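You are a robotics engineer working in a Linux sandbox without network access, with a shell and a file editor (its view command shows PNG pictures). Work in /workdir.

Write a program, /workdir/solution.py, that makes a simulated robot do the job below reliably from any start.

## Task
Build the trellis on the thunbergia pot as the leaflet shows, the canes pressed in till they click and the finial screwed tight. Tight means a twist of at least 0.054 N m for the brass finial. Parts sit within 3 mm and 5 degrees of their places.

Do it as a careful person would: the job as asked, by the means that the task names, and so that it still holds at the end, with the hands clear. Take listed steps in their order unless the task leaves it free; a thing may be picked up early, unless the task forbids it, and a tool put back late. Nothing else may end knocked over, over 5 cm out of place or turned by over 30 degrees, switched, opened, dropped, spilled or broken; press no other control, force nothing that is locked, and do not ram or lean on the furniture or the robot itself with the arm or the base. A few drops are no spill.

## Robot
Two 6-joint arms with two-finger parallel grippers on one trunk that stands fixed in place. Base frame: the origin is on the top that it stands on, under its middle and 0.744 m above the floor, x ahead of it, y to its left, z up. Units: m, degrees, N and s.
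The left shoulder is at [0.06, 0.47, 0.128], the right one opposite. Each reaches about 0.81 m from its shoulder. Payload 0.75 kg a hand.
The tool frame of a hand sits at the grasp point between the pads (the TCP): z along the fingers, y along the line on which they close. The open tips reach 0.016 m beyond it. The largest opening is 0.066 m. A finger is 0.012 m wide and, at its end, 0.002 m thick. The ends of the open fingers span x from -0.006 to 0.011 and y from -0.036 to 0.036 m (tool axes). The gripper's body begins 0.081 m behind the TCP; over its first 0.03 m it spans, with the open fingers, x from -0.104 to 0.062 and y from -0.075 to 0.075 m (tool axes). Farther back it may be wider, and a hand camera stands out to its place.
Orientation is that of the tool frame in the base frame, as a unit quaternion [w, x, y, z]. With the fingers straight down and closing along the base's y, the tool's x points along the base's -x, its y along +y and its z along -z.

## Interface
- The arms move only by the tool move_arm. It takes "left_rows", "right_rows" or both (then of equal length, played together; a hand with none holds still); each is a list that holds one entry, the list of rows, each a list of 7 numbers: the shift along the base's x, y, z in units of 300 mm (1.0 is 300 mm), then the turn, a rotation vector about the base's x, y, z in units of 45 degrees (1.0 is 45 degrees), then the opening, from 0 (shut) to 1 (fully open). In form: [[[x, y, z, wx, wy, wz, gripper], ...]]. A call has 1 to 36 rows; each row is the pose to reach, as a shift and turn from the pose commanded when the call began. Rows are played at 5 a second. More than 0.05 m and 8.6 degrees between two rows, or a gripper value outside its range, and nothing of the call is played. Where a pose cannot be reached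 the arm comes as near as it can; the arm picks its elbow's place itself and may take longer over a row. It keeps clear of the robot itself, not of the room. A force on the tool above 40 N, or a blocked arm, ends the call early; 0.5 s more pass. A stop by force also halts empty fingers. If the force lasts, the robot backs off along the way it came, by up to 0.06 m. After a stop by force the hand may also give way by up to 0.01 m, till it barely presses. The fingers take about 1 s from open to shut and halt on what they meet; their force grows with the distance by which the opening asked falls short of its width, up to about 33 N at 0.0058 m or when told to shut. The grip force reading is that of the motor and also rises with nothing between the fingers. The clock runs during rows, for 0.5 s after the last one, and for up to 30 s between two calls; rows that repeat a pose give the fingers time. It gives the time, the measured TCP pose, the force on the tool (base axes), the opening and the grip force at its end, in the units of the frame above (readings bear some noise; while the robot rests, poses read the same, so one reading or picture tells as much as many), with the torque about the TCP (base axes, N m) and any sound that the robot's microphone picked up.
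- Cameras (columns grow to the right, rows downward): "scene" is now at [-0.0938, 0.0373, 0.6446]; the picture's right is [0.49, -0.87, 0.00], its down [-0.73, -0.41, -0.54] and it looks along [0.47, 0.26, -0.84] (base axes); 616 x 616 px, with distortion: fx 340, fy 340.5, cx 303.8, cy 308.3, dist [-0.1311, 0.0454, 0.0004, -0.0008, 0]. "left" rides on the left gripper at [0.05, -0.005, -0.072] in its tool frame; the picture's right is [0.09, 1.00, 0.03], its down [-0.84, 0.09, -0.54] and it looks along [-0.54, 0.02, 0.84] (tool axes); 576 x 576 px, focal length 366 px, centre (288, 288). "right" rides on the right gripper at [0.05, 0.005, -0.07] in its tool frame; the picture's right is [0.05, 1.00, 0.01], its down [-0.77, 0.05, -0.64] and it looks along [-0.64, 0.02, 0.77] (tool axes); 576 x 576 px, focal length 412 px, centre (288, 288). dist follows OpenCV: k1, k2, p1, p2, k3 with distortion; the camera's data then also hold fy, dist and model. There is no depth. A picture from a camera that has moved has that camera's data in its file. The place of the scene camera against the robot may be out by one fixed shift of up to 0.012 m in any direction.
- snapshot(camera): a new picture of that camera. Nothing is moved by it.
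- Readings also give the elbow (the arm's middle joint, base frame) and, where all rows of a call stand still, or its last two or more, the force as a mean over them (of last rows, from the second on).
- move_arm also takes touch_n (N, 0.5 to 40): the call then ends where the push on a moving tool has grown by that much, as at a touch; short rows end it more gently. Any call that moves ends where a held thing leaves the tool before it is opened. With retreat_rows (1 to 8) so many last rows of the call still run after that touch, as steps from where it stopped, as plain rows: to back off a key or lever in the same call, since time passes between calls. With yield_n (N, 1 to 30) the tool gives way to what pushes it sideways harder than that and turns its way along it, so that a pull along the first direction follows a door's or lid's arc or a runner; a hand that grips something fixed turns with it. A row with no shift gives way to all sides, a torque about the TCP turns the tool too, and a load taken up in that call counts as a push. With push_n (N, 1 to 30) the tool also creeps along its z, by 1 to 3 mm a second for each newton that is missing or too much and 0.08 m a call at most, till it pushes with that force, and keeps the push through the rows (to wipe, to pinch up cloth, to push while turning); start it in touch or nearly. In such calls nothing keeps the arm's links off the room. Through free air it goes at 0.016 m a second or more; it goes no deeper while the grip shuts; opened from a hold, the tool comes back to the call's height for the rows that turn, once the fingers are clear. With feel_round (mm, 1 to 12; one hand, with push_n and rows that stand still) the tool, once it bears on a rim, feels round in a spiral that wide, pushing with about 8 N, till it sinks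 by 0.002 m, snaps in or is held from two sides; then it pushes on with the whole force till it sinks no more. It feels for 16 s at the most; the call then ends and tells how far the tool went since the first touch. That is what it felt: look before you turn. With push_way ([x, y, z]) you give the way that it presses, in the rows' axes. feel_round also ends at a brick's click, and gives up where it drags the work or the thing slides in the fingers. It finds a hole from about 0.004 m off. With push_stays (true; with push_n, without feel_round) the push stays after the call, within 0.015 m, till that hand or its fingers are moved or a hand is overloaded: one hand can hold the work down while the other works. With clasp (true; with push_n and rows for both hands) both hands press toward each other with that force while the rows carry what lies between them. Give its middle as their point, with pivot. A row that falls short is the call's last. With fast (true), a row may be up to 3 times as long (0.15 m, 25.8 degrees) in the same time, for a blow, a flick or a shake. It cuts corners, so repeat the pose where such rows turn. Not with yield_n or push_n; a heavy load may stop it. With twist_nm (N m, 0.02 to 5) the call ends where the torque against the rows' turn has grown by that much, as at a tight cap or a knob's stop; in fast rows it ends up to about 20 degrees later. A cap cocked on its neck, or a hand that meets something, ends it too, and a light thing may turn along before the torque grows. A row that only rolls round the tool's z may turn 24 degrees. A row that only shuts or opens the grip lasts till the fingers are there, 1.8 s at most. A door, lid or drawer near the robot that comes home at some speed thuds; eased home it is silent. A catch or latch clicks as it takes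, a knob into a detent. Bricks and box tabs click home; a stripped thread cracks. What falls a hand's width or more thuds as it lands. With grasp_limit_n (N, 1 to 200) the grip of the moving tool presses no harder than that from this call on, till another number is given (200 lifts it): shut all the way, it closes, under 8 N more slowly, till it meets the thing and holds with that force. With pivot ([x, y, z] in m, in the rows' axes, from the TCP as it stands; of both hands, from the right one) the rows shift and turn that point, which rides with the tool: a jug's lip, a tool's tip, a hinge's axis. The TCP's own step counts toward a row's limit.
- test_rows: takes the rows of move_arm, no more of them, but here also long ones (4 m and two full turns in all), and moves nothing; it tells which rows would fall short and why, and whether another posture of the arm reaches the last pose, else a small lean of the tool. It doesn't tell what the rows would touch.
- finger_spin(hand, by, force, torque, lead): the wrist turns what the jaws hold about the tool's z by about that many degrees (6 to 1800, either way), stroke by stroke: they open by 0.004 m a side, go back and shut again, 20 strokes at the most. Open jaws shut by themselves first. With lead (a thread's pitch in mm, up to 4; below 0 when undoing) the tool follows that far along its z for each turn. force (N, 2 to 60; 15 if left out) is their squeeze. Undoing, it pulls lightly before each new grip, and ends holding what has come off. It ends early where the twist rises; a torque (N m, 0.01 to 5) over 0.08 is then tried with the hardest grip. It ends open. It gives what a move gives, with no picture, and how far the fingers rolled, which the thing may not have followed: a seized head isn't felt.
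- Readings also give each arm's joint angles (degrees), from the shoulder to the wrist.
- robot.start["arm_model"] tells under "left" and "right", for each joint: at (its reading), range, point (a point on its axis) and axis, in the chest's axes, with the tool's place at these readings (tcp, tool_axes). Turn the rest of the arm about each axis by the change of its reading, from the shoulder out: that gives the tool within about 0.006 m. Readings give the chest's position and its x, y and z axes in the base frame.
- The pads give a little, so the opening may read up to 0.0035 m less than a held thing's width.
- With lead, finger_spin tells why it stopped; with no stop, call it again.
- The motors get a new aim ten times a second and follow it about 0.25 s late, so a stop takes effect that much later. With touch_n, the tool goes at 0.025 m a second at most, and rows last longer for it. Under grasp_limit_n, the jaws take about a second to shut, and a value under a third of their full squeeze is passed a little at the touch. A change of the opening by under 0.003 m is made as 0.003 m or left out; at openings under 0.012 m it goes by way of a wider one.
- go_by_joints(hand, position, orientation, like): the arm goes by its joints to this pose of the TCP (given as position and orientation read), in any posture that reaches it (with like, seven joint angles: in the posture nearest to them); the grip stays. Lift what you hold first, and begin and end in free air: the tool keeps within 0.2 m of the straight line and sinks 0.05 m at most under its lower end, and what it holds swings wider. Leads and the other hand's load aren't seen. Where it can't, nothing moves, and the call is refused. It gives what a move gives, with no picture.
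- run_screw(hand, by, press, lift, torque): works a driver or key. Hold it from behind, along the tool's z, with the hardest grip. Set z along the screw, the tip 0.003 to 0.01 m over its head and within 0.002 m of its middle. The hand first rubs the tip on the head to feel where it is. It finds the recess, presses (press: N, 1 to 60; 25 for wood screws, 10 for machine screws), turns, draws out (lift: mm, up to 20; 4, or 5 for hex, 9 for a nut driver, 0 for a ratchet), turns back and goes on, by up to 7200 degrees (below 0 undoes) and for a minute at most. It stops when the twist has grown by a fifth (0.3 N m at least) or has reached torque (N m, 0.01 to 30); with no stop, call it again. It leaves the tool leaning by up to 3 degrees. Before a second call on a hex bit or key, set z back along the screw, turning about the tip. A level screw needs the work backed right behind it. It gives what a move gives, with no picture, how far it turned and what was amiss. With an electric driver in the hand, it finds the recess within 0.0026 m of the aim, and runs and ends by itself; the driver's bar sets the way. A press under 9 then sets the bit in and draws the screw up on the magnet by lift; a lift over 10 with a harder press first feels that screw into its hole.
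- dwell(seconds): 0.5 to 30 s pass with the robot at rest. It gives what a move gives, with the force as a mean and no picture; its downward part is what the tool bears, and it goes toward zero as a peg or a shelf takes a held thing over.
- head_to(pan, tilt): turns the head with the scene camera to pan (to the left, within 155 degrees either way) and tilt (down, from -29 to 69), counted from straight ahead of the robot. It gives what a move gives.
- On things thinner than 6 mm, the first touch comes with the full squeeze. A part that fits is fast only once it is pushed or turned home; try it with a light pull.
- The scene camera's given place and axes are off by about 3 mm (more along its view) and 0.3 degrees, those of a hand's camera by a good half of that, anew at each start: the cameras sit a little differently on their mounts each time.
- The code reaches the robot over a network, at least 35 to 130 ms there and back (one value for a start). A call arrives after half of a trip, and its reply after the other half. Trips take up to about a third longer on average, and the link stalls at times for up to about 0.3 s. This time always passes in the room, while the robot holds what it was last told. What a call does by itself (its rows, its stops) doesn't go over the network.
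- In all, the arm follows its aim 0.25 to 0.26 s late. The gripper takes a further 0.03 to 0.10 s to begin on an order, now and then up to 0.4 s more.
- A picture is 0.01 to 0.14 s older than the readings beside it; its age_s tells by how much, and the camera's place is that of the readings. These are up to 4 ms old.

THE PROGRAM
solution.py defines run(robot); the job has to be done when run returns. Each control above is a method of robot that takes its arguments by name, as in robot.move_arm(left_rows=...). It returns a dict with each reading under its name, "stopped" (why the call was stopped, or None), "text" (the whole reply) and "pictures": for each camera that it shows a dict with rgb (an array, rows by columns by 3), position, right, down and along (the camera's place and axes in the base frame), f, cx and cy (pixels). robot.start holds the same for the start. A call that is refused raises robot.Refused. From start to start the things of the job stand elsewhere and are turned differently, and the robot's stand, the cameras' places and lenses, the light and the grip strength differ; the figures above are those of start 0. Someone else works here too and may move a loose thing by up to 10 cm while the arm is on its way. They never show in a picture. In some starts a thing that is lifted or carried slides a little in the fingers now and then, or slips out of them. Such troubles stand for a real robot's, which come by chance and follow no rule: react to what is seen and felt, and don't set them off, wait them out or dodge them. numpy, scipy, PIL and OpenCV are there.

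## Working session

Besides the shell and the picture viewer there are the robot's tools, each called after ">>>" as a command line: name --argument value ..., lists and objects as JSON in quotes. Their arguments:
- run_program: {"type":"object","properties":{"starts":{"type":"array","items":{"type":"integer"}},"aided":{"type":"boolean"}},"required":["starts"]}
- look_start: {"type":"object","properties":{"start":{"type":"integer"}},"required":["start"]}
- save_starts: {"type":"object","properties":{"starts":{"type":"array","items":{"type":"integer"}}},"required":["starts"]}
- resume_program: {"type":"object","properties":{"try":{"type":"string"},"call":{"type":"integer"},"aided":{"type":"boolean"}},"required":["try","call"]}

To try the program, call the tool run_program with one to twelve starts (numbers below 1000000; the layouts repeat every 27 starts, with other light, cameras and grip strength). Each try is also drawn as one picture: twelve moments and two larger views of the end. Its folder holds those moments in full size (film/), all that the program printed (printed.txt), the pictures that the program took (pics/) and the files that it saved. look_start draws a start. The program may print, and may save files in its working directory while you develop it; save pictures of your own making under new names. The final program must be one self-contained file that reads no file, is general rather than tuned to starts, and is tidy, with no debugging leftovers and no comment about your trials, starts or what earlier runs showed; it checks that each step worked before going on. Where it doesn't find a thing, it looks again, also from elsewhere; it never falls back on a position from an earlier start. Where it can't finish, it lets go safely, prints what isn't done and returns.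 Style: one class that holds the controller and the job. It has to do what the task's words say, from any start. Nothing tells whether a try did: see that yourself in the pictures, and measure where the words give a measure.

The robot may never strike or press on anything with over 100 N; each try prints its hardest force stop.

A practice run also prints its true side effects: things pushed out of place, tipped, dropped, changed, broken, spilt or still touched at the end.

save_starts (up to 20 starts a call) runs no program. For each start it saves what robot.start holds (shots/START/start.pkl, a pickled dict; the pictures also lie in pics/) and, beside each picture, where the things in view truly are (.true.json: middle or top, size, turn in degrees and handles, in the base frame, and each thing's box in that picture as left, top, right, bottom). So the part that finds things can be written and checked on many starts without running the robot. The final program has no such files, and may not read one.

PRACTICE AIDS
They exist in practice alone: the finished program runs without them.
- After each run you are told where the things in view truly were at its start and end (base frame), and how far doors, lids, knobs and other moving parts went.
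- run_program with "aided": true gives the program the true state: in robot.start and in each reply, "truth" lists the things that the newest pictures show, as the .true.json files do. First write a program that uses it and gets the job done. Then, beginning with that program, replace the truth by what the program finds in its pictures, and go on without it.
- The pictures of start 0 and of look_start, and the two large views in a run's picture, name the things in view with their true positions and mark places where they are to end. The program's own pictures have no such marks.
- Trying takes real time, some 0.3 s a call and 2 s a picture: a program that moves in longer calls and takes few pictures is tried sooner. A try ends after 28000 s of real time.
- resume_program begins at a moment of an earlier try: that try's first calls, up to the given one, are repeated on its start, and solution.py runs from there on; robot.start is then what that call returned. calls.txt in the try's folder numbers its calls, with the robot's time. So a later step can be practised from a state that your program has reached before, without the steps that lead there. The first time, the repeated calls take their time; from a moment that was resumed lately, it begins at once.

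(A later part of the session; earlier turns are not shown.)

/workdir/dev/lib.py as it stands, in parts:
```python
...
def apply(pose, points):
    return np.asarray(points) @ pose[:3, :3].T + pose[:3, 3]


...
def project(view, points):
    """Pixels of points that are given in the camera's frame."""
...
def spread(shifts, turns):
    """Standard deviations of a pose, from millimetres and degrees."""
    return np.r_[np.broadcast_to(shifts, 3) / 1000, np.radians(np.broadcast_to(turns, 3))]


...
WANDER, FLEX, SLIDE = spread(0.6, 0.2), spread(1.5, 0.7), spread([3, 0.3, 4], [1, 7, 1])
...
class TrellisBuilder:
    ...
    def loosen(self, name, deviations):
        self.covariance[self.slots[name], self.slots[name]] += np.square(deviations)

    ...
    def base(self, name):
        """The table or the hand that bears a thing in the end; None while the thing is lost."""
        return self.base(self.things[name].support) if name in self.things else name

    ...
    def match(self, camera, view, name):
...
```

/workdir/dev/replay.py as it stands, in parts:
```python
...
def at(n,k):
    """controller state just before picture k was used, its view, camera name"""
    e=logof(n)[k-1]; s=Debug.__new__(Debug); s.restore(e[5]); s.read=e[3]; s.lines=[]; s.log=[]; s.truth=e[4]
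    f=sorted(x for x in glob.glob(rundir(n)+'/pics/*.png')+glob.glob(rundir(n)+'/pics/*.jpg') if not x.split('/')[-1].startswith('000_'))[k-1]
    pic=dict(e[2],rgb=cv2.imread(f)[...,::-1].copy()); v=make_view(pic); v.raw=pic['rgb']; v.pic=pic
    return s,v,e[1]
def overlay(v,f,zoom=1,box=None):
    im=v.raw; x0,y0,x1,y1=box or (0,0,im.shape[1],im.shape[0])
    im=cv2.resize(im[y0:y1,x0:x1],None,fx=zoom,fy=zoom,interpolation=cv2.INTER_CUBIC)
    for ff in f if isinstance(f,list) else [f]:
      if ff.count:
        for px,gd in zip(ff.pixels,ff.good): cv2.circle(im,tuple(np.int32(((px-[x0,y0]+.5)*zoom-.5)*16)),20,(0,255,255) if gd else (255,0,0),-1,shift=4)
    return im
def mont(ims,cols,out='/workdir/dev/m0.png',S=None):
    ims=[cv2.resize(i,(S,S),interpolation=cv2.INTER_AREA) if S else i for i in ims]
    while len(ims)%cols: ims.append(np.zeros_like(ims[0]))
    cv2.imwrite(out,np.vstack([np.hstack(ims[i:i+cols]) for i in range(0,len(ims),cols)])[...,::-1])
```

>>> run_program --starts '[0]' --aided true

```text
start 0: the program ran to its end; ended at 917 s after 439 calls; force stops 0; side effects: none; picture: runs/024_start0/film.png
truly, at the start (base frame, m): thunbergia pot middle [0.242, 0.285, 0.088], turned -156.0 degrees; trellis hoop middle [0.448, 0.457, 0.012], turned -132.0 degrees; trellis crown middle [0.608, 0.329, 0.028], turned 143.0 degrees; trellis cane middle [0.125, 0.148, 0.045], turned 84.0 degrees; trellis cane middle [0.16, 0.1, 0.045], turned -147.0 degrees; trellis cane middle [0.194, 0.052, 0.045], turned 93.0 degrees; trellis cane middle [0.229, 0.005, 0.045], turned 106.0 degrees; trellis cane middle [0.078, 0.113, 0.045], turned -50.0 degrees; trellis cane middle [0.112, 0.065, 0.045], turned -164.0 degrees; trellis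 cane middle [0.147, 0.018, 0.045], turned 132.0 degrees; trellis cane middle [0.181, -0.03, 0.045], turned 164.0 degrees; brass finial middle [0.075, 0.318, 0.008], turned 59.0 degrees; cane block middle [0.153, 0.059, 0.007], turned -144.0 degrees
truly, at the end (base frame, m): thunbergia pot middle [0.242, 0.285, 0.088], turned -156.0 degrees; trellis hoop middle [0.242, 0.285, 0.157], turned -155.0 degrees; trellis crown middle [0.242, 0.285, 0.263], turned 115.0 degrees; trellis cane middle [0.219, 0.222, 0.2], turned 93.0 degrees; trellis cane middle [0.265, 0.347, 0.2], turned -43.0 degrees; trellis cane middle [0.266, 0.347, 0.11], turned -139.0 degrees; trellis cane middle [0.18, 0.308, 0.11], turned -131.0 degrees; trellis cane middle [0.18, 0.308, 0.2], turned 6.0 degrees; trellis cane middle [0.305, 0.262, 0.2], turned -91.0 degrees; trellis cane middle [0.304, 0.261, 0.11], turned 127.0 degrees; trellis cane middle [0.219, 0.223, 0.11], turned -170.0 degrees; brass finial middle [0.242, 0.285, 0.304], turned -140.0 degrees
85 Setback with the third cane in the pot: the cane 4 doesn't show in the left hand
347 Setback with the finial on the crown: the finial doesn't show where it was
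439 The trellis is built.
```

View /workdir/runs/024_start0/film.png

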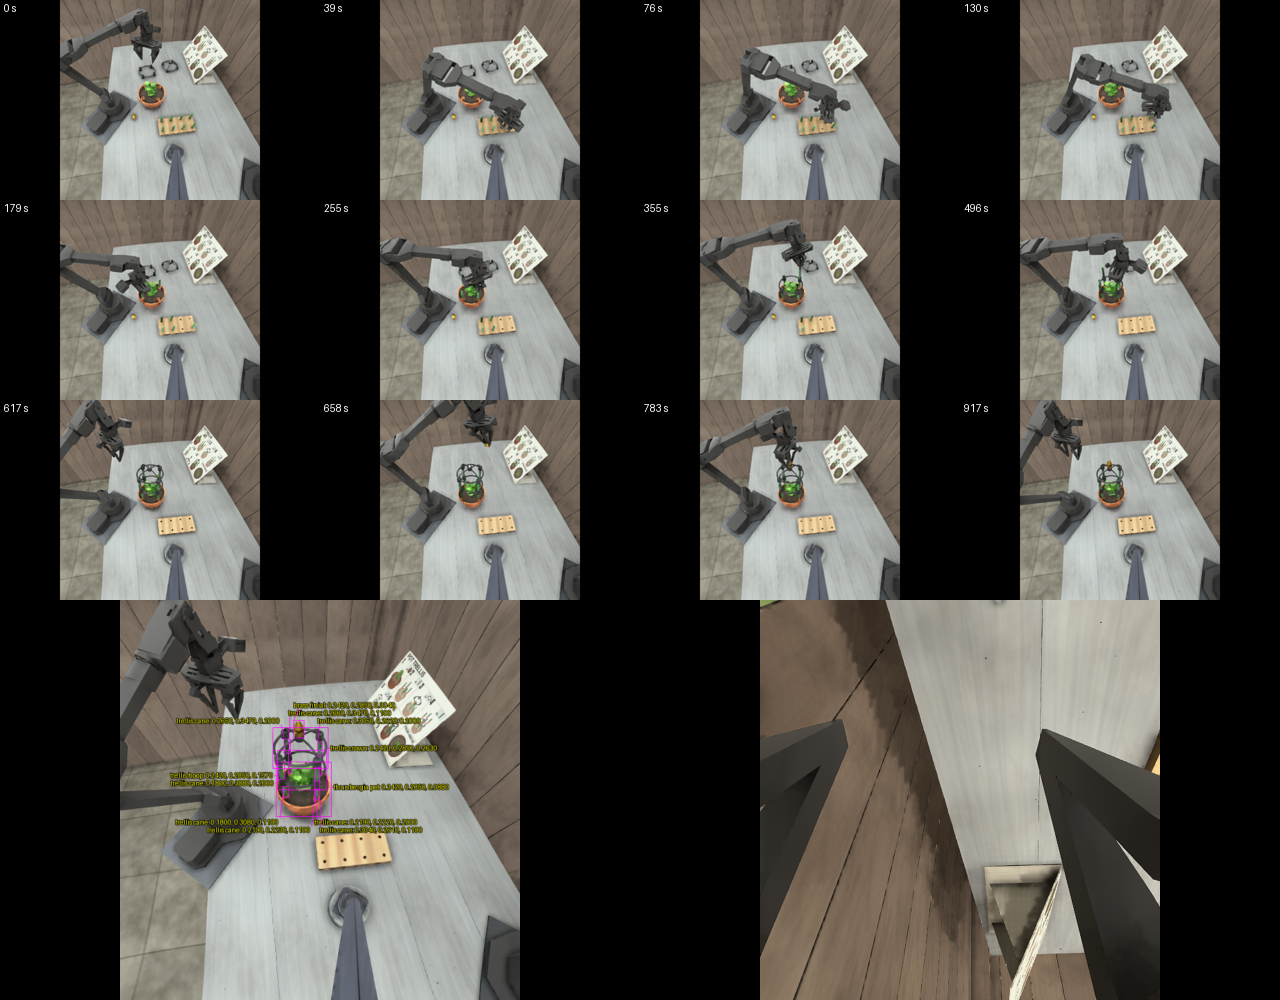

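```bash
cd /workdir/runs/024_start0 && ls | head -20 && wc trace.txt && cut -c1-190 trace.txt | sed -n 1,125p
```

```text
calls.txt
film
film.png
log.pkl
moves.pkl
pics
printed.txt
solution.py
trace.txt
v001.jpg
v002.jpg
v003.jpg
v004.jpg
v005.jpg
v006.jpg
v007.jpg
v008.jpg
v009.jpg
v010.jpg
v011.jpg
  417  8497 43109 trace.txt
   0    0.0   v000 scene find pot table ok merit 1.00 n 278 [249. 285.  -5.] | est-truth [ 6.  -3.1 -0.5] lean 0.0/0
   0    0.0   v000 scene find block table ok merit 0.93 n 146 [159.  54.  -5.] 
   0    0.0   v000 scene find crown table ok merit 0.93 n 181 [612. 324.  -5.] | est-truth [ 7.9 -4.7 -0.7] lean 0.0/0
   0    0.0   v000 scene find hoop table ok merit 0.88 n 205 [453. 453.  -5.] | est-truth [ 7.7 -2.7 -1. ] lean 0.0/0
   0    0.0   v000 scene find finial table ok merit 1.00 n 34 [ 68. 295.   7.] | est-truth [ 4.7 -2.8 -0.6] lean 90.0/90
   0    0.0 STEP the first cane in the pot
   0    0.0 RECOVER
   3    9.8   v001 scene pot ok share 1.00 n 275 surprise 0.1 moved [-0.  -0.   0.2  0.   0.  -0. ] | est-truth [ 5.1 -5.2 -1. ] lean 0.1/0
   3    9.8   v001 scene block ok share 1.00 n 135 surprise 0.1 moved [-0.2  0.2  0.5 -0.   0.  -0.1] 
   3    9.8   v001 scene crown ok share 0.93 n 183 surprise 0.1 moved [ 0.2  0.1 -0.3  0.   0.   0.1] | est-truth [ 6.2 -6.1 -0.9] lean 0.0/0
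   3    9.8   v001 scene hoop ok share 0.88 n 205 surprise 0.0 moved [ 0.1  0.1 -0.1  0.   0.  -0. ] | est-truth [ 6.3 -4.3 -1.3] lean 0.0/0
   3    9.8   v001 scene finial ok share 1.00 n 32 surprise 0.0 moved [ 0.   0.1  0.1  0.3  0.  -0. ] | est-truth [ 4.1 -3.9 -0.9] lean 90.0/90
   3    9.8   v001 scene cane 0 ok share 1.00 n 38 surprise 0.0 moved [ 0.2  0.  -0.  -0.1  0.1 -0.1] | est-truth [ 4.5 -5.9 -0.9] lean 0.1/0
   3    9.8   v001 scene cane 1 ok share 1.00 n 39 surprise 0.1 moved [ 0.4 -0.1 -0.  -0.  -0.2 -0. ] | est-truth [ 4.3 -6.3 -0.9] lean 0.5/0
   3    9.8   v001 scene cane 2 ok share 1.00 n 37 surprise 0.1 moved [ 0.5 -0.1 -0.1 -0.  -0.2  0. ] | est-truth [ 4.7 -4.8 -1. ] lean 0.5/0
   3    9.8   v001 scene cane 3 ok share 1.00 n 36 surprise 0.0 moved [ 0.2 -0.1 -0.   0.  -0.1 -0. ] | est-truth [ 3.8 -5.  -1. ] lean 0.5/0
   3    9.8   v001 scene cane 4 ok share 1.00 n 35 surprise 0.0 moved [ 0.3 -0.  -0.  -0.  -0.1  0. ] | est-truth [ 4.7 -6.4 -0.8] lean 0.4/0
   3    9.8   v001 scene cane 5 ok share 1.00 n 38 surprise 0.1 moved [ 0.3  0.  -0.   0.  -0.2 -0. ] | est-truth [ 4.9 -5.4 -0.8] lean 0.9/0
   3    9.8   v001 scene cane 6 ok share 1.00 n 37 surprise 0.1 moved [ 0.2  0.  -0.   0.1 -0.2 -0. ] | est-truth [ 4.5 -5.6 -0.8] lean 0.8/0
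   3    9.8   v001 scene cane 7 ok share 1.00 n 37 surprise 0.2 moved [ 0.1  0.1 -0.1  0.2 -0.2  0. ] | est-truth [ 4.5 -5.4 -0.9] lean 1.0/0
   3    9.8   travel left [229. 350. 316.] tilt 0 q [ 36. -26.  98.   0. 108. -39.]
   5   15.6   v002 left pot ok share 0.99 n 252 surprise 1.2 moved [-10.4  17.3  -1.4   1.6   0.9  -0.4] | est-truth [ 5.5 -2.3 -0.4] lean 0.1/0
   5   15.6   travel left [278. 395. 153.] tilt 45 q [ -13.  -12.  130.   37.   90. -130.]
   7   19.8   v003 left pot ok share 0.87 n 234 surprise 0.4 moved [-2.6  0.  -1.7  0.2  0.4 -0.4] | est-truth [ 5.2 -2.1 -0.8] lean 0.1/0
   7   19.8   travel left [127. 251. 205.] tilt 30 q [ 98. -21. 121. -29.  93. 114.]
  10   29.0   v004 left pot ok share 0.94 n 221 surprise 0.9 moved [-1.2 -0.6 -0.1 -0.4  0.2  0. ] | est-truth [ 4.8 -1.4 -1. ] lean 0.1/0
  10   29.0   travel left [152.  14. 122.] tilt 0 q [79. 22. 79. -2. 79. 63.]
  12   33.6   v005 left cane 1 ok share 0.97 n 78 surprise 2.0 moved [-0.4  1.1  2.3 -0.1  0.7 -0.1] | est-truth [ 3.6 -2.1 -0.6] lean 0.2/0
  13   35.3   settle [ 0.4 -0.  -2. ]
  15   37.1   v006 left cane 1 ok share 0.97 n 116 surprise 1.0 moved [-0.2 -0.2  0.4  0.   0.2  0.1] | est-truth [ 3.7 -2.1 -0.6] lean 0.3/0
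  17   40.3   settle [-0.1  1.6 -1.6] [-0.2 -0.8  0.3]
  18   41.7   opening 0.0 -> 10.3 32.4
  20   43.7   v007 left cane 1 ok share 0.97 n 72 surprise 1.3 moved [ 0.4  0.9 -1.   0.6  0.2 -0. ] | est-truth [ 4.5 -2.  -1.8] lean 0.6/1
  20   43.7   travel left [310. 259. 181.] tilt 1 q [ 40.  -6. 105.  -1.  81.  19.]
  23   51.0   v008 left cane 1 ok share 0.96 n 75 surprise 0.4 moved [ 0.1  0.1 -1.7  0.2  0.7 -0.1] | est-truth [ 5.  -1.9 -2.5] lean 1.4/1
  23   51.0   v008 left pot ok share 0.97 n 138 surprise 1.2 moved [-0.3  0.5 -0.8  0.1  0.1  0. ] | est-truth [ 3.9 -1.4 -0.5] lean 0.1/0
  25   54.6   settle [-2.3  0.  -1.9] [-0.2 -1.3  1.8]
  26   54.6   v009 left cane 1 ok share 0.94 n 76 surprise 0.3 moved [ 0.1 -0.1 -0.3  0.   0.1 -0. ] | est-truth [ 5.  -1.1 -2.7] lean 0.4/1
  26   54.6   v009 left pot ok share 0.95 n 106 surprise 0.3 moved [-0.1 -0.  -0.   0.  -0.  -0.1] | est-truth [ 3.9 -1.4 -0.5] lean 0.1/0
  27   56.5   settle [-0.3 -0.3 -1. ]
  29   61.2   call move_arm {'push_n': 10}  | heard: snap F [-0.3, -0.3, 7.2] op 0.0103
  30   61.2   v010 left cane 1 ok share 1.00 n 30 surprise 1.3 moved [ 8.9 -1.9  0.4 -1.1 -5.7 -0.2] | est-truth [10.  -2.9 -2.3] lean 6.2/0
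  30   61.2   v010 left pot ok share 1.00 n 12 surprise 0.1 moved [-0.2 -0.4 -0.3 -0.1  0.   0.1] | est-truth [ 3.9 -1.4 -0.5] lean 0.1/0
  30   61.2   offset cane 1 11.9 -1.8 6.3
  31   63.4   opening 19.6 -> 19.4 0.1
  33   65.4   v011 left pot ok share 0.87 n 105 surprise 0.8 moved [ 0.1 -0.1 -0.6  0.1  0.   0.1] | est-truth [ 3.8 -1.5 -0.7] lean 0.1/0
  33   65.4   v011 left cane 1 ok share 0.62 n 48 surprise 11.7 moved [-2.   0.4 -2.2  0.6  1.  -0. ] | est-truth [10.7 -3.  -4.5] lean 5.1/0
  33   65.4 STEP the second cane in the pot
  33   65.4   travel left [198.  47. 123.] tilt 1 q [73. 19. 85. -2. 78. 12.]
  35   71.3   v012 left cane 5 ok share 0.99 n 81 surprise 3.8 moved [-0.6 -0.  -0.2 -0.6  1.  -0.1] | est-truth [ 3.7 -1.6 -0.7] lean 0.2/0
  36   73.0   settle [ 0.3 -0.  -0.2]
  38   74.6   v013 left cane 5 ok share 0.98 n 102 surprise 2.2 moved [-0.3  0.2  0.1  0.2  0.2  1. ] | est-truth [ 3.5 -1.7 -0.6] lean 0.5/0
  41   79.2   settle [ 0.7 -0.8 -0.6] [ 0.1  1.4 -0.6] [-0.2 -0.8 -0.5]
  42   80.7   opening 0.0 -> 10.3 32.4
  44   82.5   v014 left cane 5 ok share 0.94 n 66 surprise 0.8 moved [ 0.7  0.2 -0.4  0.3 -0.4 -0. ] | est-truth [ 4.2 -1.4 -1.2] lean 0.5/1
  44   82.5   travel left [271. 349. 181.] tilt 0 q [ 31. -22. 121.  -2.  81.  99.]
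  48   95.4   v015 left cane 5 ok share 0.87 n 68 surprise 0.8 moved [ 0.2 -0.4 -1.8  0.8  0.6 -0.1] | est-truth [ 4.2 -0.3 -1.3] lean 1.3/2
  48   95.4   v015 left pot ok share 0.98 n 123 surprise 0.5 moved [ 0.1 -0.1  0.5 -0.   0.  -0.1] | est-truth [ 3.6 -1.3 -0.4] lean 0.1/0
  51  100.4   settle [-0.9 -0.5  2.9] [-2.5  0.1 -1.7] [0.8 0.6 0.3]
  52  100.4   v016 left cane 5 ok share 0.93 n 74 surprise 0.9 moved [-0.  -0.3  0.  -0.1  0.  -0.2] | est-truth [ 4.6 -0.2 -1.7] lean 0.2/1
  52  100.4   v016 left pot ok share 0.97 n 107 surprise 0.3 moved [ 0.2  0.1  0.2  0.  -0.   0. ] | est-truth [ 3.6 -1.3 -0.5] lean 0.1/0
  57  108.0   settle [ 0.5 -0.2  1. ] [-0.  -1.   0.9] [-1.7 -0.9 -1. ] [1.2 1.1 0.9] [ 0.2 -0.3 -0.8]
  59  112.7   call move_arm {'push_n': 10}  | heard: snap F [-0.8, 2.0, 9.5] op 0.0103
  60  112.7   v017 left cane 5 ok share 1.00 n 26 surprise 1.1 moved [ 4.1 -6.7  1.1 -4.9 -3.2 -0. ] | est-truth [ 5.3  3.6 -1.3] lean 6.0/1
  60  112.7   v017 left pot ok share 1.00 n 10 surprise 0.0 moved [-0.  -0.3 -0.1 -0.   0.  -0. ] | est-truth [ 3.6 -1.3 -0.5] lean 0.1/0
  60  112.7   offset cane 5 8.8 -1.2 6.0
  61  114.8   opening 19.6 -> 19.4 0.1
  63  116.8   v018 left pot ok share 0.91 n 100 surprise 0.3 moved [-0.3 -0.   0.1  0.   0.   0.1] | est-truth [ 3.5 -1.3 -0.5] lean 0.1/0
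  63  116.8   v018 left cane 5 ok share 0.68 n 54 surprise 8.0 moved [-1.2  1.9 -2.4  2.2  1.6  0. ] | est-truth [ 5.4  2.9 -3.5] lean 3.4/0
  63  116.8 STEP the third cane in the pot
  63  116.8   travel left [234.   3. 123.] tilt 0 q [70. 29. 67. -2. 84. 99.]
  66  124.4   v019 left cane 4 ok share 0.99 n 79 surprise 0.8 moved [-0.9  0.3 -0.2  0.1  0.6 -0.2] | est-truth [ 2.9 -1.8 -0.4] lean 0.3/0
  67  126.2   settle [ 0.  -0.7  0.1]
  69  128.0   v020 left cane 4 ok share 0.96 n 109 surprise 1.4 moved [-0.2 -0.3 -0.6 -0.2  0.1 -0.2] | est-truth [ 2.9 -1.8 -0.6] lean 0.4/0
  72  132.6   settle [ 0.1  1.2 -1.4] [-1.5 -1.2  0.3] [ 0.5 -0.6  0.2]
  73  134.0   opening 0.0 -> 10.3 33.1
  75  135.9   v021 left cane 4 ok share 0.97 n 78 surprise 1.7 moved [-0.1  0.6 -0.4  0.5  0.4  0.2] | est-truth [ 3.3 -1.1 -1.3] lean 1.5/1
  75  135.9   travel left [186. 306. 181.] tilt 1 q [ 52. -29. 126.  -1.  83.  30.]
  78  142.5   v022 left cane 4 ok share 0.95 n 53 surprise 1.1 moved [-0.6 -0.   2.2 -0.1 -0.  -0.2] | est-truth [ 3.6 -0.3  2.8] lean 2.3/2
  78  142.5   v022 left pot ok share 0.92 n 118 surprise 1.1 moved [ 0.3  0.2  0.8  0.  -0.   0.1] | est-truth [ 3.6 -1.2 -0.5] lean 0.1/0
  80  146.0   settle [ 0.3  1.5 -1.2] [-0.8  0.2  1.2]
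  81  146.0   v023 left cane 4 ok share 1.00 n 59 surprise 3.6 moved [ 0.3 -0.2  0.3 -0.1 -0.   0.1] | est-truth [ 3.7 -0.5  2.7] lean 0.4/0
  81  146.0   v023 left pot ok share 0.84 n 97 surprise 1.2 moved [ 0.1 -0.6  0.2 -0.   0.  -0. ] | est-truth [ 3.3 -1.3 -0.7] lean 0.2/0
  82  147.9   settle [ 0.1 -0.3 -0.1]
  84  152.5   call move_arm {'push_n': 10}  |  F [1.2, 0.1, 13.4] op 0.0103
  85  152.5   v024 left cane 4 FAIL share 0.40 n 27 surprise 2.6 moved [ 0.  0.  0.  0.  0. -0.] | est-truth [ 3.3 -0.6  2.5] lean 0.0/2
  85  152.5   v024 left cane 4 FAIL share 0.42 n 28 surprise 1.2 moved [ 0.  0.  0.  0.  0. -0.] | est-truth [ 3.3 -0.6  2.5] lean 0.0/2
  85  152.5 Setback with the third cane in the pot: the cane 4 doesn't show in the left hand
  85  152.5 RECOVER
  88  159.1   v025 scene pot ok share 0.98 n 242 surprise 0.2 moved [-0.1  0.1  0.3  0.   0.   0. ] | est-truth [ 3.5 -1.1 -0.7] lean 0.2/0
  88  159.1   v025 scene block ok share 1.00 n 144 surprise 0.2 moved [-0.3 -0.6  0.3 -0.   0.  -0.2] 
  88  159.1   v025 scene crown ok share 0.92 n 181 surprise 0.1 moved [ 0.4  0.1 -0.3  0.   0.  -0.1] | est-truth [ 2.7 -2.6 -0.7] lean 0.1/0
  88  159.1   v025 scene hoop ok share 0.87 n 198 surprise 0.0 moved [ 0.1  0.1 -0.1 -0.   0.   0.1] | est-truth [ 3.2 -0.9 -1. ] lean 0.1/0
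  88  159.1   v025 scene finial ok share 1.00 n 34 surprise 0.1 moved [0.  0.1 0.1 0.6 0.  0. ] | est-truth [ 2.1 -0.1 -0.6] lean 90.0/90
  88  159.1   v025 scene cane 0 ok share 1.00 n 39 surprise 0.4 moved [ 0.1 -0.2  0.  -0.2  0.1 -0. ] | est-truth [ 2.7 -1.5 -0.5] lean 0.3/0
  88  159.1   v025 scene cane 2 ok share 1.00 n 35 surprise 0.0 moved [-0.2  0.  -0.   0.  -0.   0.1] | est-truth [ 2.9 -1.3 -0.5] lean 0.4/0
  88  159.1   v025 scene cane 3 ok share 1.00 n 34 surprise 0.1 moved [ 0.1 -0.2 -0.   0.1 -0.  -0.1] | est-truth [ 2.5 -1.6 -0.5] lean 0.4/0
  88  159.1   v025 scene cane 6 ok share 1.00 n 38 surprise 0.0 moved [-0.2 -0.1 -0.   0.  -0.1 -0. ] | est-truth [ 3.  -1.2 -0.5] lean 0.8/0
  88  159.1   v025 scene cane 7 ok share 1.00 n 35 surprise 0.0 moved [-0.  -0.  -0.  -0.   0.  -0.2] | est-truth [ 2.5 -0.9 -0.5] lean 0.9/0
  88  159.1   travel left [180. 309. 178.] tilt 0 q [  54.  -29.  127.   -2.   84. -148.]
  91  168.6   v026 left cane 4 ok share 0.98 n 79 surprise 0.4 moved [ 0.8 -0.5 -3.9 -0.8  0.7  0.4] | est-truth [ 3.4  0.1 -1.4] lean 1.3/2
  91  168.6   v026 left pot ok share 0.96 n 118 surprise 0.4 moved [ 0.4  0.   0.3 -0.   0.  -0.2] | est-truth [ 3.8 -1.1 -0.7] lean 0.2/0
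  94  173.8   settle [0.3 1.7 1.1] [ 0.5 -1.6 -0.3] [ 0.2 -0.4  0. ]
  95  173.8   v027 left cane 4 ok share 0.88 n 69 surprise 1.5 moved [ 0.1  0.4 -0.   0.2 -0.2 -0.1] | est-truth [ 3.3  0.  -1. ] lean 0.2/1
  95  173.8   v027 left pot ok share 0.94 n 107 surprise 0.3 moved [-0.1 -0.3 -0.1 -0.   0.  -0. ] | est-truth [ 3.8 -1.1 -0.7] lean 0.2/0
  97  177.3   settle [-0.6 -0.3  0.8] [ 0.5  0.4 -0.6]
  99  182.0   call move_arm {'push_n': 10}  |  F [2.2, -1.3, 11.2] op 0.0103
 100  182.0   v028 left cane 4 ok share 1.00 n 22 surprise 0.5 moved [ 5.4  3.2  0.4  2.6 -4.3 -0. ] | est-truth [ 1.3  0.4 -1.2] lean 4.4/3
 100  182.0   v028 left pot ok share 1.00 n 13 surprise 0.1 moved [-0.4  0.3 -0.6  0.   0.1  0. ] | est-truth [ 3.8 -1.1 -0.7] lean 0.2/0
 100  182.0   offset cane 4 4.1 0.1 4.1
 101  184.1   opening 19.6 -> 19.4 0.0
 103  186.1   v029 left pot ok share 0.97 n 100 surprise 0.3 moved [ 0.4  0.   0.2  0.  -0.  -0. ] | est-truth [ 3.9 -1.2 -0.7] lean 0.2/0
 103  186.1   v029 left cane 4 ok share 0.81 n 67 surprise 5.6 moved [-1.  -1.2 -1.8 -1.8  3.  -0. ] | est-truth [ 1.5  0.  -2.5] lean 0.9/0
 103  186.1   travel left [180. 309. 187.] tilt 0 q [  54.  -30.  126.   -2.   85. -142.]
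 105  188.3   v030 left cane 4 ok share 0.87 n 67 surprise 4.7 moved [-1.2 -0.6  0.2 -0.5  0.7 -0. ] | est-truth [ 2.  -0.1 -2.3] lean 0.1/0
 106  190.0   opening 0.0 -> 0.0 23.6
 107  191.7   settle [ 0.2 -0.4 -0.3]
 109  196.5   call move_arm {'push_n': 28}  | heard: snap F [-1.7, 2.4, 31.9] op 0.0
 110  198.2 STEP the fourth cane in the pot
 110  198.2   travel left [186. -31. 123.] tilt 0 q [ 76.  33.  60.  -1.  87. 120.]
 114  209.7   v031 left cane 0 ok share 1.00 n 85 surprise 0.9 moved [ 0.1  1.5 -0.4  0.3  0.2  1. ] | est-truth [ 3.1 -0.7 -0.5] lean 0.4/0
 116  212.8   settle [-0.9  0.5 -9.2] [-0.4 -2.   1.5]
 118  214.9   v032 left cane 0 ok share 0.99 n 110 surprise 0.4 moved [ 0.1  0.1 -0.  -0.1  0.1 -0.2] | est-truth [ 3.2 -0.6 -0.5] lean 0.4/0
 119  216.6   settle [0.1 0.2 0.6]
 120  218.0   opening 0.0 -> 10.3 32.6
```

```bash
cd /workdir/dev && cat vm.py replay.py resume.py; python3 vm.py 24 3 500 9 10 11 17 24 28; cd /workdir/runs/024_start0; grep -n "STEP the finial" trace.txt; cut -c1-200 trace.txt | sed -n '/STEP the finial/,$p'
```

```text
import sys,cv2,numpy as np,glob
# vm.py RUN cols size n1 n2 ...
run=glob.glob(f'/workdir/runs/{int(sys.argv[1]):03d}_*')[0]; cols=int(sys.argv[2]); S=int(sys.argv[3])
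ims=[]
for n in sys.argv[4:]:
    crop=n.endswith('c'); n=n.rstrip('c')
    im=cv2.imread(f'{run}/v{int(n):03d}.jpg')
    if crop: im=im[0:300,138:438]
    im=cv2.resize(im,(S,S),interpolation=cv2.INTER_AREA if S<im.shape[0] else cv2.INTER_CUBIC); cv2.putText(im,n,(5,S-8),0,0.6,(0,255,255),2); ims.append(im)
while len(ims)%cols: ims.append(np.zeros_like(ims[0]))
cv2.imwrite('/workdir/dev/m0.png',np.vstack([np.hstack(ims[i:i+cols]) for i in range(0,len(ims),cols)]))
"""offline helpers: rebuild the Debug controller at a logged snapshot"""
import pickle,glob,cv2,numpy as np,types,sys
src=open('/workdir/dev/lib.py').read()+open('/workdir/dev/tail_dbg.py').read()
exec(compile(src,'sol','exec'),globals())
def rundir(n): return glob.glob(f'/workdir/runs/{n:03d}_*')[0]
_L={}
def logof(n):
    if n not in _L: _L[n]=pickle.load(open(rundir(n)+'/log.pkl','rb'))
    return _L[n]
def at(n,k):
    """controller state just before picture k was used, its view, camera name"""
    e=logof(n)[k-1]; s=Debug.__new__(Debug); s.restore(e[5]); s.read=e[3]; s.lines=[]; s.log=[]; s.truth=e[4]
    f=sorted(x for x in glob.glob(rundir(n)+'/pics/*.png')+glob.glob(rundir(n)+'/pics/*.jpg') if not x.split('/')[-1].startswith('000_'))[k-1]
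    pic=dict(e[2],rgb=cv2.imread(f)[...,::-1].copy()); v=make_view(pic); v.raw=pic['rgb']; v.pic=pic
    return s,v,e[1]
def overlay(v,f,zoom=1,box=None):
    im=v.raw; x0,y0,x1,y1=box or (0,0,im.shape[1],im.shape[0])
    im=cv2.resize(im[y0:y1,x0:x1],None,fx=zoom,fy=zoom,interpolation=cv2.INTER_CUBIC)
    for ff in f if isinstance(f,list) else [f]:
      if ff.count:
        for px,gd in zip(ff.pixels,ff.good): cv2.circle(im,tuple(np.int32(((px-[x0,y0]+.5)*zoom-.5)*16)),20,(0,255,255) if gd else (255,0,0),-1,shift=4)
    return im
def mont(ims,cols,out='/workdir/dev/m0.png',S=None):
    ims=[cv2.resize(i,(S,S),interpolation=cv2.INTER_AREA) if S else i for i in ims]
    while len(ims)%cols: ims.append(np.zeros_like(ims[0]))
    cv2.imwrite(out,np.vstack([np.hstack(ims[i:i+cols]) for i in range(0,len(ims),cols)])[...,::-1])
"""resume.py RUN K -> writes res_tail.py (state at picture K) and prints the call number"""
import sys,pickle,glob,base64,zlib
run=glob.glob(f'/workdir/runs/{int(sys.argv[1]):03d}_*')[0]; e=pickle.load(open(run+'/log.pkl','rb'))[int(sys.argv[2])-1]
open('res_tail.py','w').write('\n\nRESUME = "%s"\n'%base64.b64encode(zlib.compress(pickle.dumps((e[5],e[3])))).decode())
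print(run.split('/')[-1],'call',pickle.loads(e[5])['calls'])
316: 321  548.3 STEP the finial on the crown
 321  548.3 STEP the finial on the crown
 321  548.3   travel left [ 42. 283. 112.] tilt 15 q [104. -19. 134. -10.  79. 151.]
 324  556.2   v084 left find finial table ok merit 0.80 n 53 [ 64. 303.   8.] | est-truth [ 2.3 -1.4 -0.4] lean 90.1/90
 324  556.2   travel left [ 64. 302.  65.] tilt 15 q [ 99. -18. 143. -10.  69. 150.]
 326  560.7   v085 left finial ok share 0.84 n 76 surprise 0.5 moved [-0.2  0.3 -0.1  0.4  0.1 -0. ] | est-truth [ 2.1 -1.3 -0.3] lean 90.1/90
 327  562.2   settle [-0.5  0.7  0.5]
 329  564.0   v086 left finial ok share 0.83 n 108 surprise 1.1 moved [-0.8  0.1 -0.5  0.   0.1 -0. ] | est-truth [ 1.9 -1.4  0.1] lean 90.2/90
 330  565.8   settle [0.5 0.2 0. ]
 331  567.2   opening 0.0 -> 22.0 32.4
 333  569.2   v087 left finial ok share 0.90 n 82 surprise 1.6 moved [-0.7 -0.3  0.2 -1.   0.7 -0.2] | est-truth [ 2.8 -1.9  1. ] lean 91.3/91
 333  569.2   travel left [450. 344.  57.] tilt 16 q [ 25.  21.  96. -17.  71. 119.]
 337  584.8   v088 left finial ok share 0.97 n 86 surprise 1.9 moved [ 0.5  0.  -0.   0.   0.7 -0. ] | est-truth [ 3.2 -1.9 -0.4] lean 90.7/90
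 338  586.9   settle [-0.7 -1.6 -0.1]
 340  590.7   call move_arm {'push_n': 4}  |  F [1.3, -0.9, 5.0] op 0.022
 341  592.8   opening 31.6 -> 31.9 0.0
 342  594.8   travel left [450. 329. 122.] tilt 0 q [ 20.  13.  93.  -2.  75. 109.]
 344  596.7   v089 left find finial table ok merit 0.76 n 47 [450. 331.   8.] | est-truth [ 3.8 -2.9 -0. ] lean 90.0/90
 344  596.7   travel left [454. 385.  49.] tilt 48 q [  -9.   23.  107.   50.   71. -128.]
 347  606.1   v090 left finial FAIL share 0.51 n 48 surprise 4.7 moved [-0.  0.  0. -0. -0. -0.] | est-truth [ 3.8 -2.9 -0. ] lean 90.0/90
 347  606.1 Setback with the finial on the crown: the finial doesn't show where it was
 347  606.1 RECOVER
 348  607.6   opening 50.2 -> 50.2 0.1
 352  616.5   v091 scene pot ok share 0.94 n 171 surprise 0.5 moved [-1.  -0.8  0.2 -0.  -0.   0.4] | est-truth [ 3.  -1.6 -0.2] lean 0.3/0
 352  616.5   v091 scene block ok share 1.00 n 157 surprise 0.6 moved [ 0.7  0.9  0.3 -0.   0.  -0.5] 
 352  616.5   v091 scene finial FAIL share 0.00 n 0 surprise 0.0 moved [-0. -0.  0.  0.  0. -0.] | est-truth [ 3.8 -2.9 -0. ] lean 90.0/90
 352  616.5   v091 scene find finial crown no merit 0.00 n 0 [245. 283. 284.] 
 353  618.5   call head_to {'pan': -5.600000000000001, 'tilt': 66}  |  F [1.4, 0.3, 1.4] op 0.0661
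 354  618.5   v092 scene find finial crown no merit 0.00 n 0 [245. 283. 284.] 
 355  620.9   call head_to {'pan': 64.4, 'tilt': 66}  |  F [1.7, 1.3, 0.9] op 0.0661
 356  620.9   v093 scene find finial crown no merit 0.00 n 0 [245. 283. 284.] 
 357  622.8   call head_to {'pan': 29.4, 'tilt': 57.4}  |  F [2.0, 0.4, 1.0] op 0.0661
 358  622.8   v094 scene find finial crown no merit 0.00 n 0 [245. 283. 284.] 
 358  622.8   travel left [425. 336. 203.] tilt 0 q [  21.    5.   88.   -2.   88. -100.]
 361  629.5   v095 left find finial crown no merit 0.00 n 0 [245. 283. 284.] 
 361  629.5   v095 left find finial table ok merit 0.84 n 43 [450. 326.   8.] | est-truth [ 3.5 -2.   0. ] lean 90.0/90
 361  629.5   travel left [465. 374. 122.] tilt 0 q [  14.   13.   93.   -2.   75. -107.]
 363  632.8   v096 left find finial table ok merit 0.87 n 52 [453. 331.   8.] | est-truth [ 3.5 -1.5 -0. ] lean 90.0/90
 363  632.8   travel left [454. 385.  50.] tilt 42 q [ -7.  21. 107.  44.  68.  57.]
 366  642.4   v097 left finial ok share 0.75 n 65 surprise 1.8 moved [ 1.  -0.1  0.  -0.6 -0.1  0. ] | est-truth [ 3.4 -1.6 -0.2] lean 90.0/90
 367  644.1   settle [ 0.5  0.2 -1.3]
 369  646.0   v098 left finial ok share 0.90 n 107 surprise 1.5 moved [ 0.5 -0.2 -0.4 -0.3 -0.   0. ] | est-truth [ 3.4 -1.8 -0.3] lean 90.0/90
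 371  649.1   settle [-0.3 -0.9 -1.1] [0.4 0.  0.1]
 372  650.5   opening 0.0 -> 22.0 33.1
 374  652.4   v099 left finial ok share 0.90 n 76 surprise 1.0 moved [ 2.9  0.1  0.3  0.7 -4.8 -0.6] | est-truth [ 3.3 -1.4 -1.6] lean 85.1/90
 374  652.4   travel left [240. 287. 344.] tilt 43 q [ 56. -43. 113. -16.  70.  21.]
 377  661.7   v100 left finial ok share 0.95 n 83 surprise 2.1 moved [-0.6 -0.  -0.2 -0.1  1.1 -0.4] | est-truth [ 4.3 -1.6  0.1] lean 1.6/5
 377  661.7   v100 left crown ok share 0.87 n 392 surprise 1.2 moved [ 0.9  0.4 -0.2 -0.2  0.  -0.2] | est-truth [ 3.9 -0.7 -0.3] lean 0.2/0
 379  665.1   settle [ 1.5 -0.2 -0.1] [-0.4  0.  -0.2]
 380  665.1   v101 left finial ok share 0.99 n 85 surprise 1.9 moved [-0.3 -0.1 -0.1 -0.   0.5 -0.4] | est-truth [ 4.4 -1.5  0.2] lean 0.6/4
 380  665.1   v101 left crown ok share 0.85 n 389 surprise 0.4 moved [-0.  -0.1 -0.1 -0.1  0.1  0. ] | est-truth [ 3.9 -0.7 -0.3] lean 0.3/0
 382  668.3   settle [-0.2 -0.7 -0. ] [-0.2 -0.  -0.5]
 384  672.8   call move_arm {'push_n': 4}  |  F [0.9, -2.0, 6.9] op 0.022
 385  672.8   v102 left finial ok share 0.91 n 75 surprise 0.6 moved [ 0.7 -0.   0.3 -0.  -4.5 -0.4] | est-truth [ 4.2 -0.8  0.4] lean 5.4/0
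 385  672.8   v102 left crown ok share 0.84 n 441 surprise 1.1 moved [ 0.4  1.6  0.2  0.  -0.  -0.1] | est-truth [ 4.  -2.7 -0.3] lean 0.3/0
 385  672.8   offset finial 1.0 6.5 5.6
 386  675.5   opening 31.6 -> 31.9 0.1
 388  677.5   v103 left crown ok share 0.80 n 371 surprise 4.1 moved [ 0.3  1.5 -0.3 -0.1  0.1  0.1] | est-truth [ 4.5 -2.5 -0.6] lean 0.3/0
 388  677.5   v103 left finial ok share 0.86 n 76 surprise 1.5 moved [-1.  -0.   0.   0.   1.5 -0.1] | est-truth [ 3.6 -1.7 -0.1] lean 3.8/0
 388  677.5   travel left [243. 289. 360.] tilt 4 q [ 46. -17.  82.  -2. 112. 144.]
 391  685.3   v104 left finial ok share 0.71 n 68 surprise 5.4 moved [ 0.   1.2 -0.5 -0.2  2.3 -0.1] | est-truth [ 5.  -1.4 -0.6] lean 1.6/0
 392  687.1   settle [-0.   0.7  0.5]
 394  688.9   v105 left finial ok share 0.79 n 103 surprise 4.7 moved [-0.5 -0.3 -0.1  0.   1.  -0.7] | est-truth [ 4.9 -1.5 -0.7] lean 0.7/0
 397  693.5   settle [ 0.2 -0.6 -3.6] [-1.2 -0.1  0.9] [ 0.6 -0.1 -1.1]
 398  712.7   call finger_spin {'hand': 'left', 'by': 360, 'force': 20, 'lead': 1.0, 'torque': 0.075}  | fingers rolled: 360.0 / strokes: 3 F [2.8, -1.9, 2.6] op 0.0353
 399  712.7   v106 left finial ok share 0.86 n 110 surprise 1.7 moved [-0.5 -0.  -0.4 -0.2  0.5 -0. ] | est-truth [ 3.8 -0.4  0.1] lean 0.5/0
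 399  712.7   v106 left crown ok share 0.86 n 494 surprise 1.4 moved [ 0.6  0.3 -0.2  0.  -0.2  0.1] | est-truth [ 3.6 -1.1 -0.6] lean 0.3/0
 403  723.1   settle [ 0.1  2.5 -1.3] [-1.3 -1.2  0.9] [-0.3 -0.8 -1. ]
 404  742.6   call finger_spin {'hand': 'left', 'by': 360, 'force': 20, 'lead': 1.0, 'torque': 0.075}  | fingers rolled: 360.0 / strokes: 3 F [-0.4, 0.3, -0.9] op 0.0353
 405  742.6   v107 left finial ok share 0.87 n 112 surprise 2.1 moved [-0.9 -0.  -1.2 -0.   0.3 -0.1] | est-truth [ 4.1 -0.   0.4] lean 0.5/0
 405  742.6   v107 left crown ok share 0.88 n 527 surprise 0.7 moved [ 0.1  0.   0.1 -0.  -0.2 -0.1] | est-truth [ 4.1 -0.7 -0.5] lean 0.3/0
 410  754.4   settle [-0.3  2.2 -0.7] [ 0.2 -2.1 -0.5] [ 1.5 -1.1  0.5] [0.1 0.5 0.8]
 411  773.9   call finger_spin {'hand': 'left', 'by': 360, 'force': 20, 'lead': 1.0, 'torque': 0.075}  | fingers rolled: 360.0 / strokes: 3 F [-0.2, 0.3, -0.7] op 0.0353
 412  773.9   v108 left finial ok share 0.88 n 107 surprise 1.4 moved [ 0.5 -0.9 -1.1 -0.   0.   0.2] | est-truth [4.  0.3 0.6] lean 0.5/0
 412  773.9   v108 left crown ok share 0.89 n 516 surprise 0.3 moved [ 0.2 -0.2  0.1  0.  -0.   0. ] | est-truth [ 4.  -0.4 -0.6] lean 0.2/0
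 415  782.9   settle [-0.9  0.3 -3.9] [ 0.6  0.8 -0.5]
 416  802.2   call finger_spin {'hand': 'left', 'by': 360, 'force': 20, 'lead': 1.0, 'torque': 0.075}  | fingers rolled: 360.0 / strokes: 3 F [1.9, -1.4, 1.1] op 0.0353
 417  802.2   v109 left finial ok share 0.89 n 112 surprise 1.4 moved [ 0.4  0.6 -1.2 -0.   0.   0.1] | est-truth [ 3.5 -0.5  0.5] lean 0.5/0
 417  802.2   v109 left crown ok share 0.88 n 500 surprise 0.2 moved [ 0.2 -0.   0.1  0.  -0.   0. ] | est-truth [ 3.5 -1.3 -0.6] lean 0.2/0
 420  811.1   settle [-1.4  1.5 -0.3] [0.3 0.7 1.1]
 421  831.0   call finger_spin {'hand': 'left', 'by': 360, 'force': 20, 'lead': 1.0, 'torque': 0.075}  | fingers rolled: 360.0 / strokes: 3 F [2.1, -1.1, 2.0] op 0.0353
 422  831.0   v110 left finial ok share 0.89 n 110 surprise 2.0 moved [-0.7  0.6 -1.4  0.1  0.1 -0.1] | est-truth [ 4.4 -1.   0.3] lean 0.5/0
 422  831.0   v110 left crown ok share 0.87 n 514 surprise 0.2 moved [ 0.1  0.1  0.1 -0.  -0.1  0.1] | est-truth [ 4.4 -1.6 -0.6] lean 0.2/0
 425  840.0   settle [-2.9  1.  -4.4] [1.  0.1 3. ]
 426  865.4   call finger_spin {'hand': 'left', 'by': 360, 'force': 20, 'lead': 1.0, 'torque': 0.075} STOPPED the twist at the wrist rose to the torque asked for | fingers rolled: 291.0 / strokes: 4 F
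 427  865.4   v111 left finial ok share 0.91 n 115 surprise 1.6 moved [ 0.1 -0.2 -1.6  0.1  0.1 -0. ] | est-truth [ 4.4 -1.2  0. ] lean 0.5/0
 427  865.4   v111 left crown ok share 0.87 n 578 surprise 1.0 moved [-0.1  0.4  0.2  0.1  0.1  0. ] | est-truth [ 4.4 -1.5 -0.7] lean 0.2/0
 428  870.5   settle [-0.3  0.2 -2.8]
 429  882.5   call finger_spin {'hand': 'left', 'by': 360, 'force': 20, 'lead': 1.0, 'torque': 0.075} STOPPED the twist at the wrist rose to the torque asked for | fingers rolled: 1.0 / strokes: 2 F [
 430  882.5   v112 left finial ok share 0.84 n 114 surprise 1.9 moved [ 0.7 -1.3 -0.2  0.2 -0.1 -0. ] | est-truth [ 4.3 -1.3 -0.3] lean 0.4/0
 430  882.5   v112 left crown ok share 0.79 n 494 surprise 3.0 moved [-0.5  0.1 -0.2 -0.   0.2  0.7] | est-truth [ 4.2 -1.2 -0.7] lean 0.3/0
 431  884.6   settle [ 0.1 -0.7 -0.4]
 432  896.8   call finger_spin {'hand': 'left', 'by': 360, 'force': 20, 'lead': 1.0, 'torque': 0.075} STOPPED the twist at the wrist rose to the torque asked for | fingers rolled: 1.0 / strokes: 2 F [
 433  896.8   v113 left finial ok share 0.84 n 110 surprise 0.4 moved [ 0.5  0.3  0.2 -0.  -0.1  0. ] | est-truth [ 4.7 -1.3 -0.1] lean 0.3/0
 433  896.8   v113 left crown ok share 0.84 n 520 surprise 1.0 moved [-0.2  0.2  0.1  0.   0.1  0.4] | est-truth [ 4.6 -1.2 -0.7] lean 0.3/0
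 434  899.1   travel left [189. 341. 339.] tilt 60 q [ 46. -68. 130.  -2.  59.   0.]
 438  911.5   v114 left crown ok share 0.77 n 349 surprise 2.7 moved [ 0.2 -1.3  0.2  0.   0.   0.1] | est-truth [ 4.5 -1.8 -0.7] lean 0.3/0
 438  911.5   v114 left finial ok share 0.79 n 54 surprise 0.4 moved [-0.1 -0.2 -0.3  0.1 -0.1  0. ] | est-truth [ 4.5 -2.  -0.6] lean 0.3/0
 438  911.5   offset finial 0.3 0.1 0.2
 439  916.9 The trellis is built.
 439  916.9 scale 0.9848 table -4.2
 439  916.9 left joints [-0.44  0.39  0.28  1.61 -1.16  0.33 -0.47 -0.89 -1.34] camera [-0.45  0.31 -0.17 -0.1   0.04  0.01] slack [0.08 0.64 0.35 0.06 0.24 0.1 ]
 439  916.9 right joints [0. 0. 0. 0. 0. 0. 0. 0. 0.] camera [0. 0. 0. 0. 0. 0.] slack [0.15 0.9  0.45 0.1  0.2  0.15]
```

View /workdir/dev/m0.png

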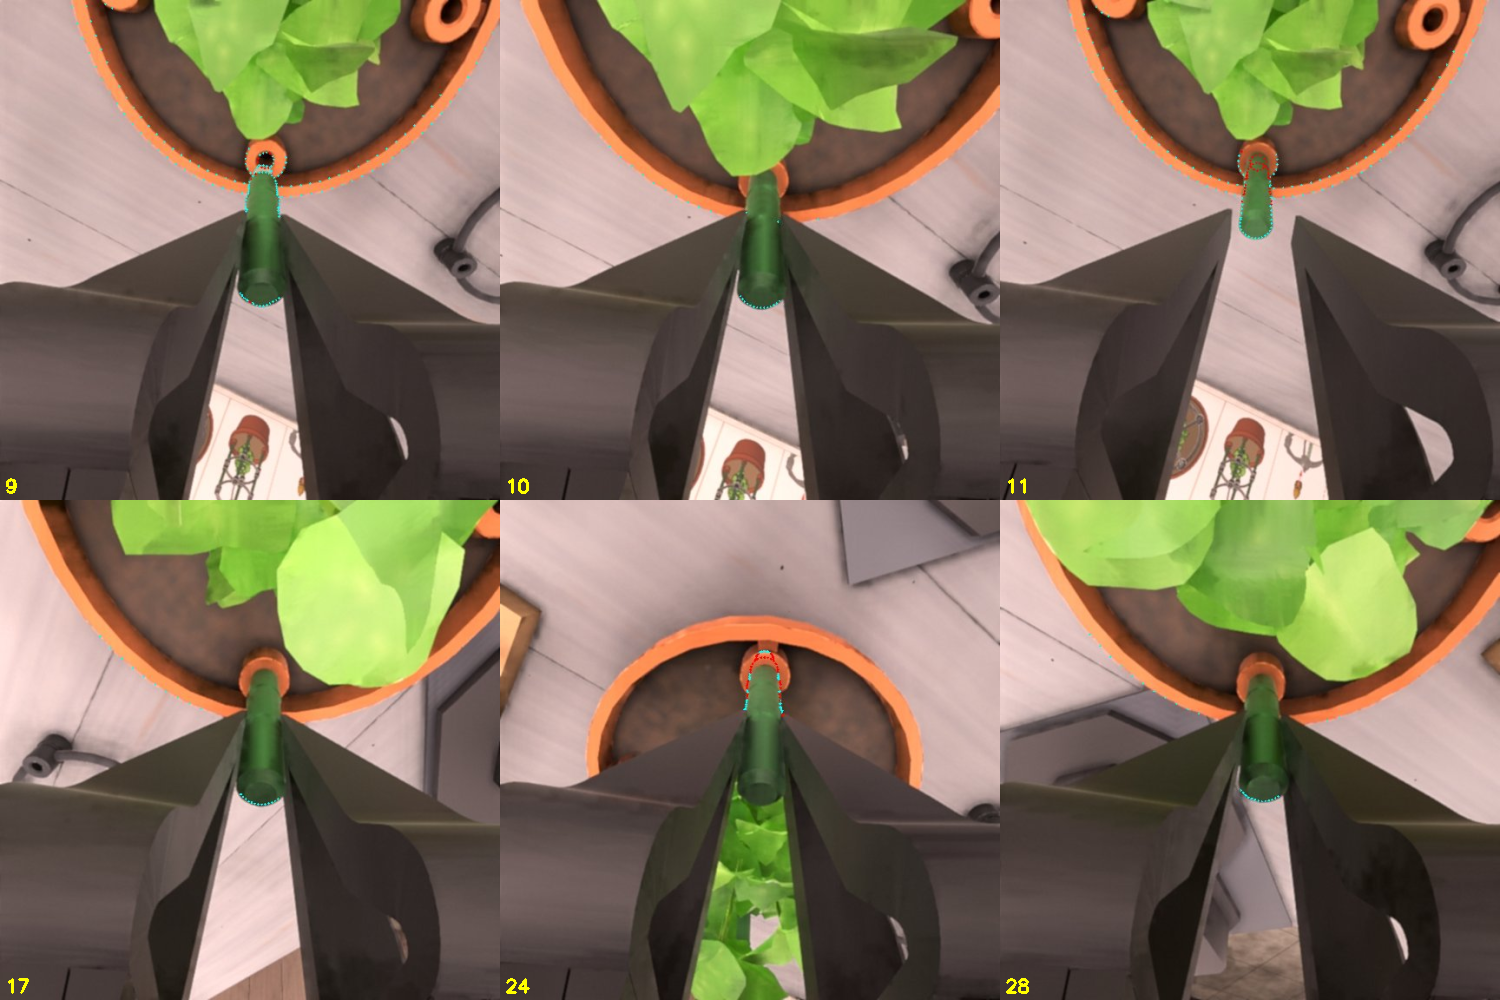

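```bash
cd /workdir/dev && cat > vc.py <<'EOF'
"""vc.py RUN cols size k:name ... -> re-fit and show zoomed crops"""
from replay import *
ims=[]
for a in sys.argv[4:]:
    k,name=a.split(':'); name=name.replace('_',' ')
    b,v,c=at(int(sys.argv[1]),int(k)); b.loosen(name,spread([2,2,0],[0,0,2]) if b.base(name)=='table' else SLIDE*0)
    f=b.match(c,v,name); px=project(v,apply(f.pose,b.things[name].part.bulk[:,:3])) if not f.count else f.pixels
    m=(px.min(0)+px.max(0))/2; h=int(max(np.ptp(px,axis=0).max()/2+25,40)); H=v.raw.shape[0]; h=min(h,H//2)
    x,y=np.clip(m.astype(int),h,H-h); S=int(sys.argv[3])
    im=cv2.resize(overlay(v,f,S/(2*h),(x-h,y-h,x+h,y+h)),(S,S)); cv2.putText(im,'%s %.2f'%(a,f.share),(5,S-8),0,.5,(255,255,0),2); ims.append(im)
mont(ims,int(sys.argv[2]))
EOF
python3 vc.py 24 4 380 89:finial 90:finial 97:finial 99:finial 101:finial 102:finial 104:finial 114:finial
```

```text
(no output)
```

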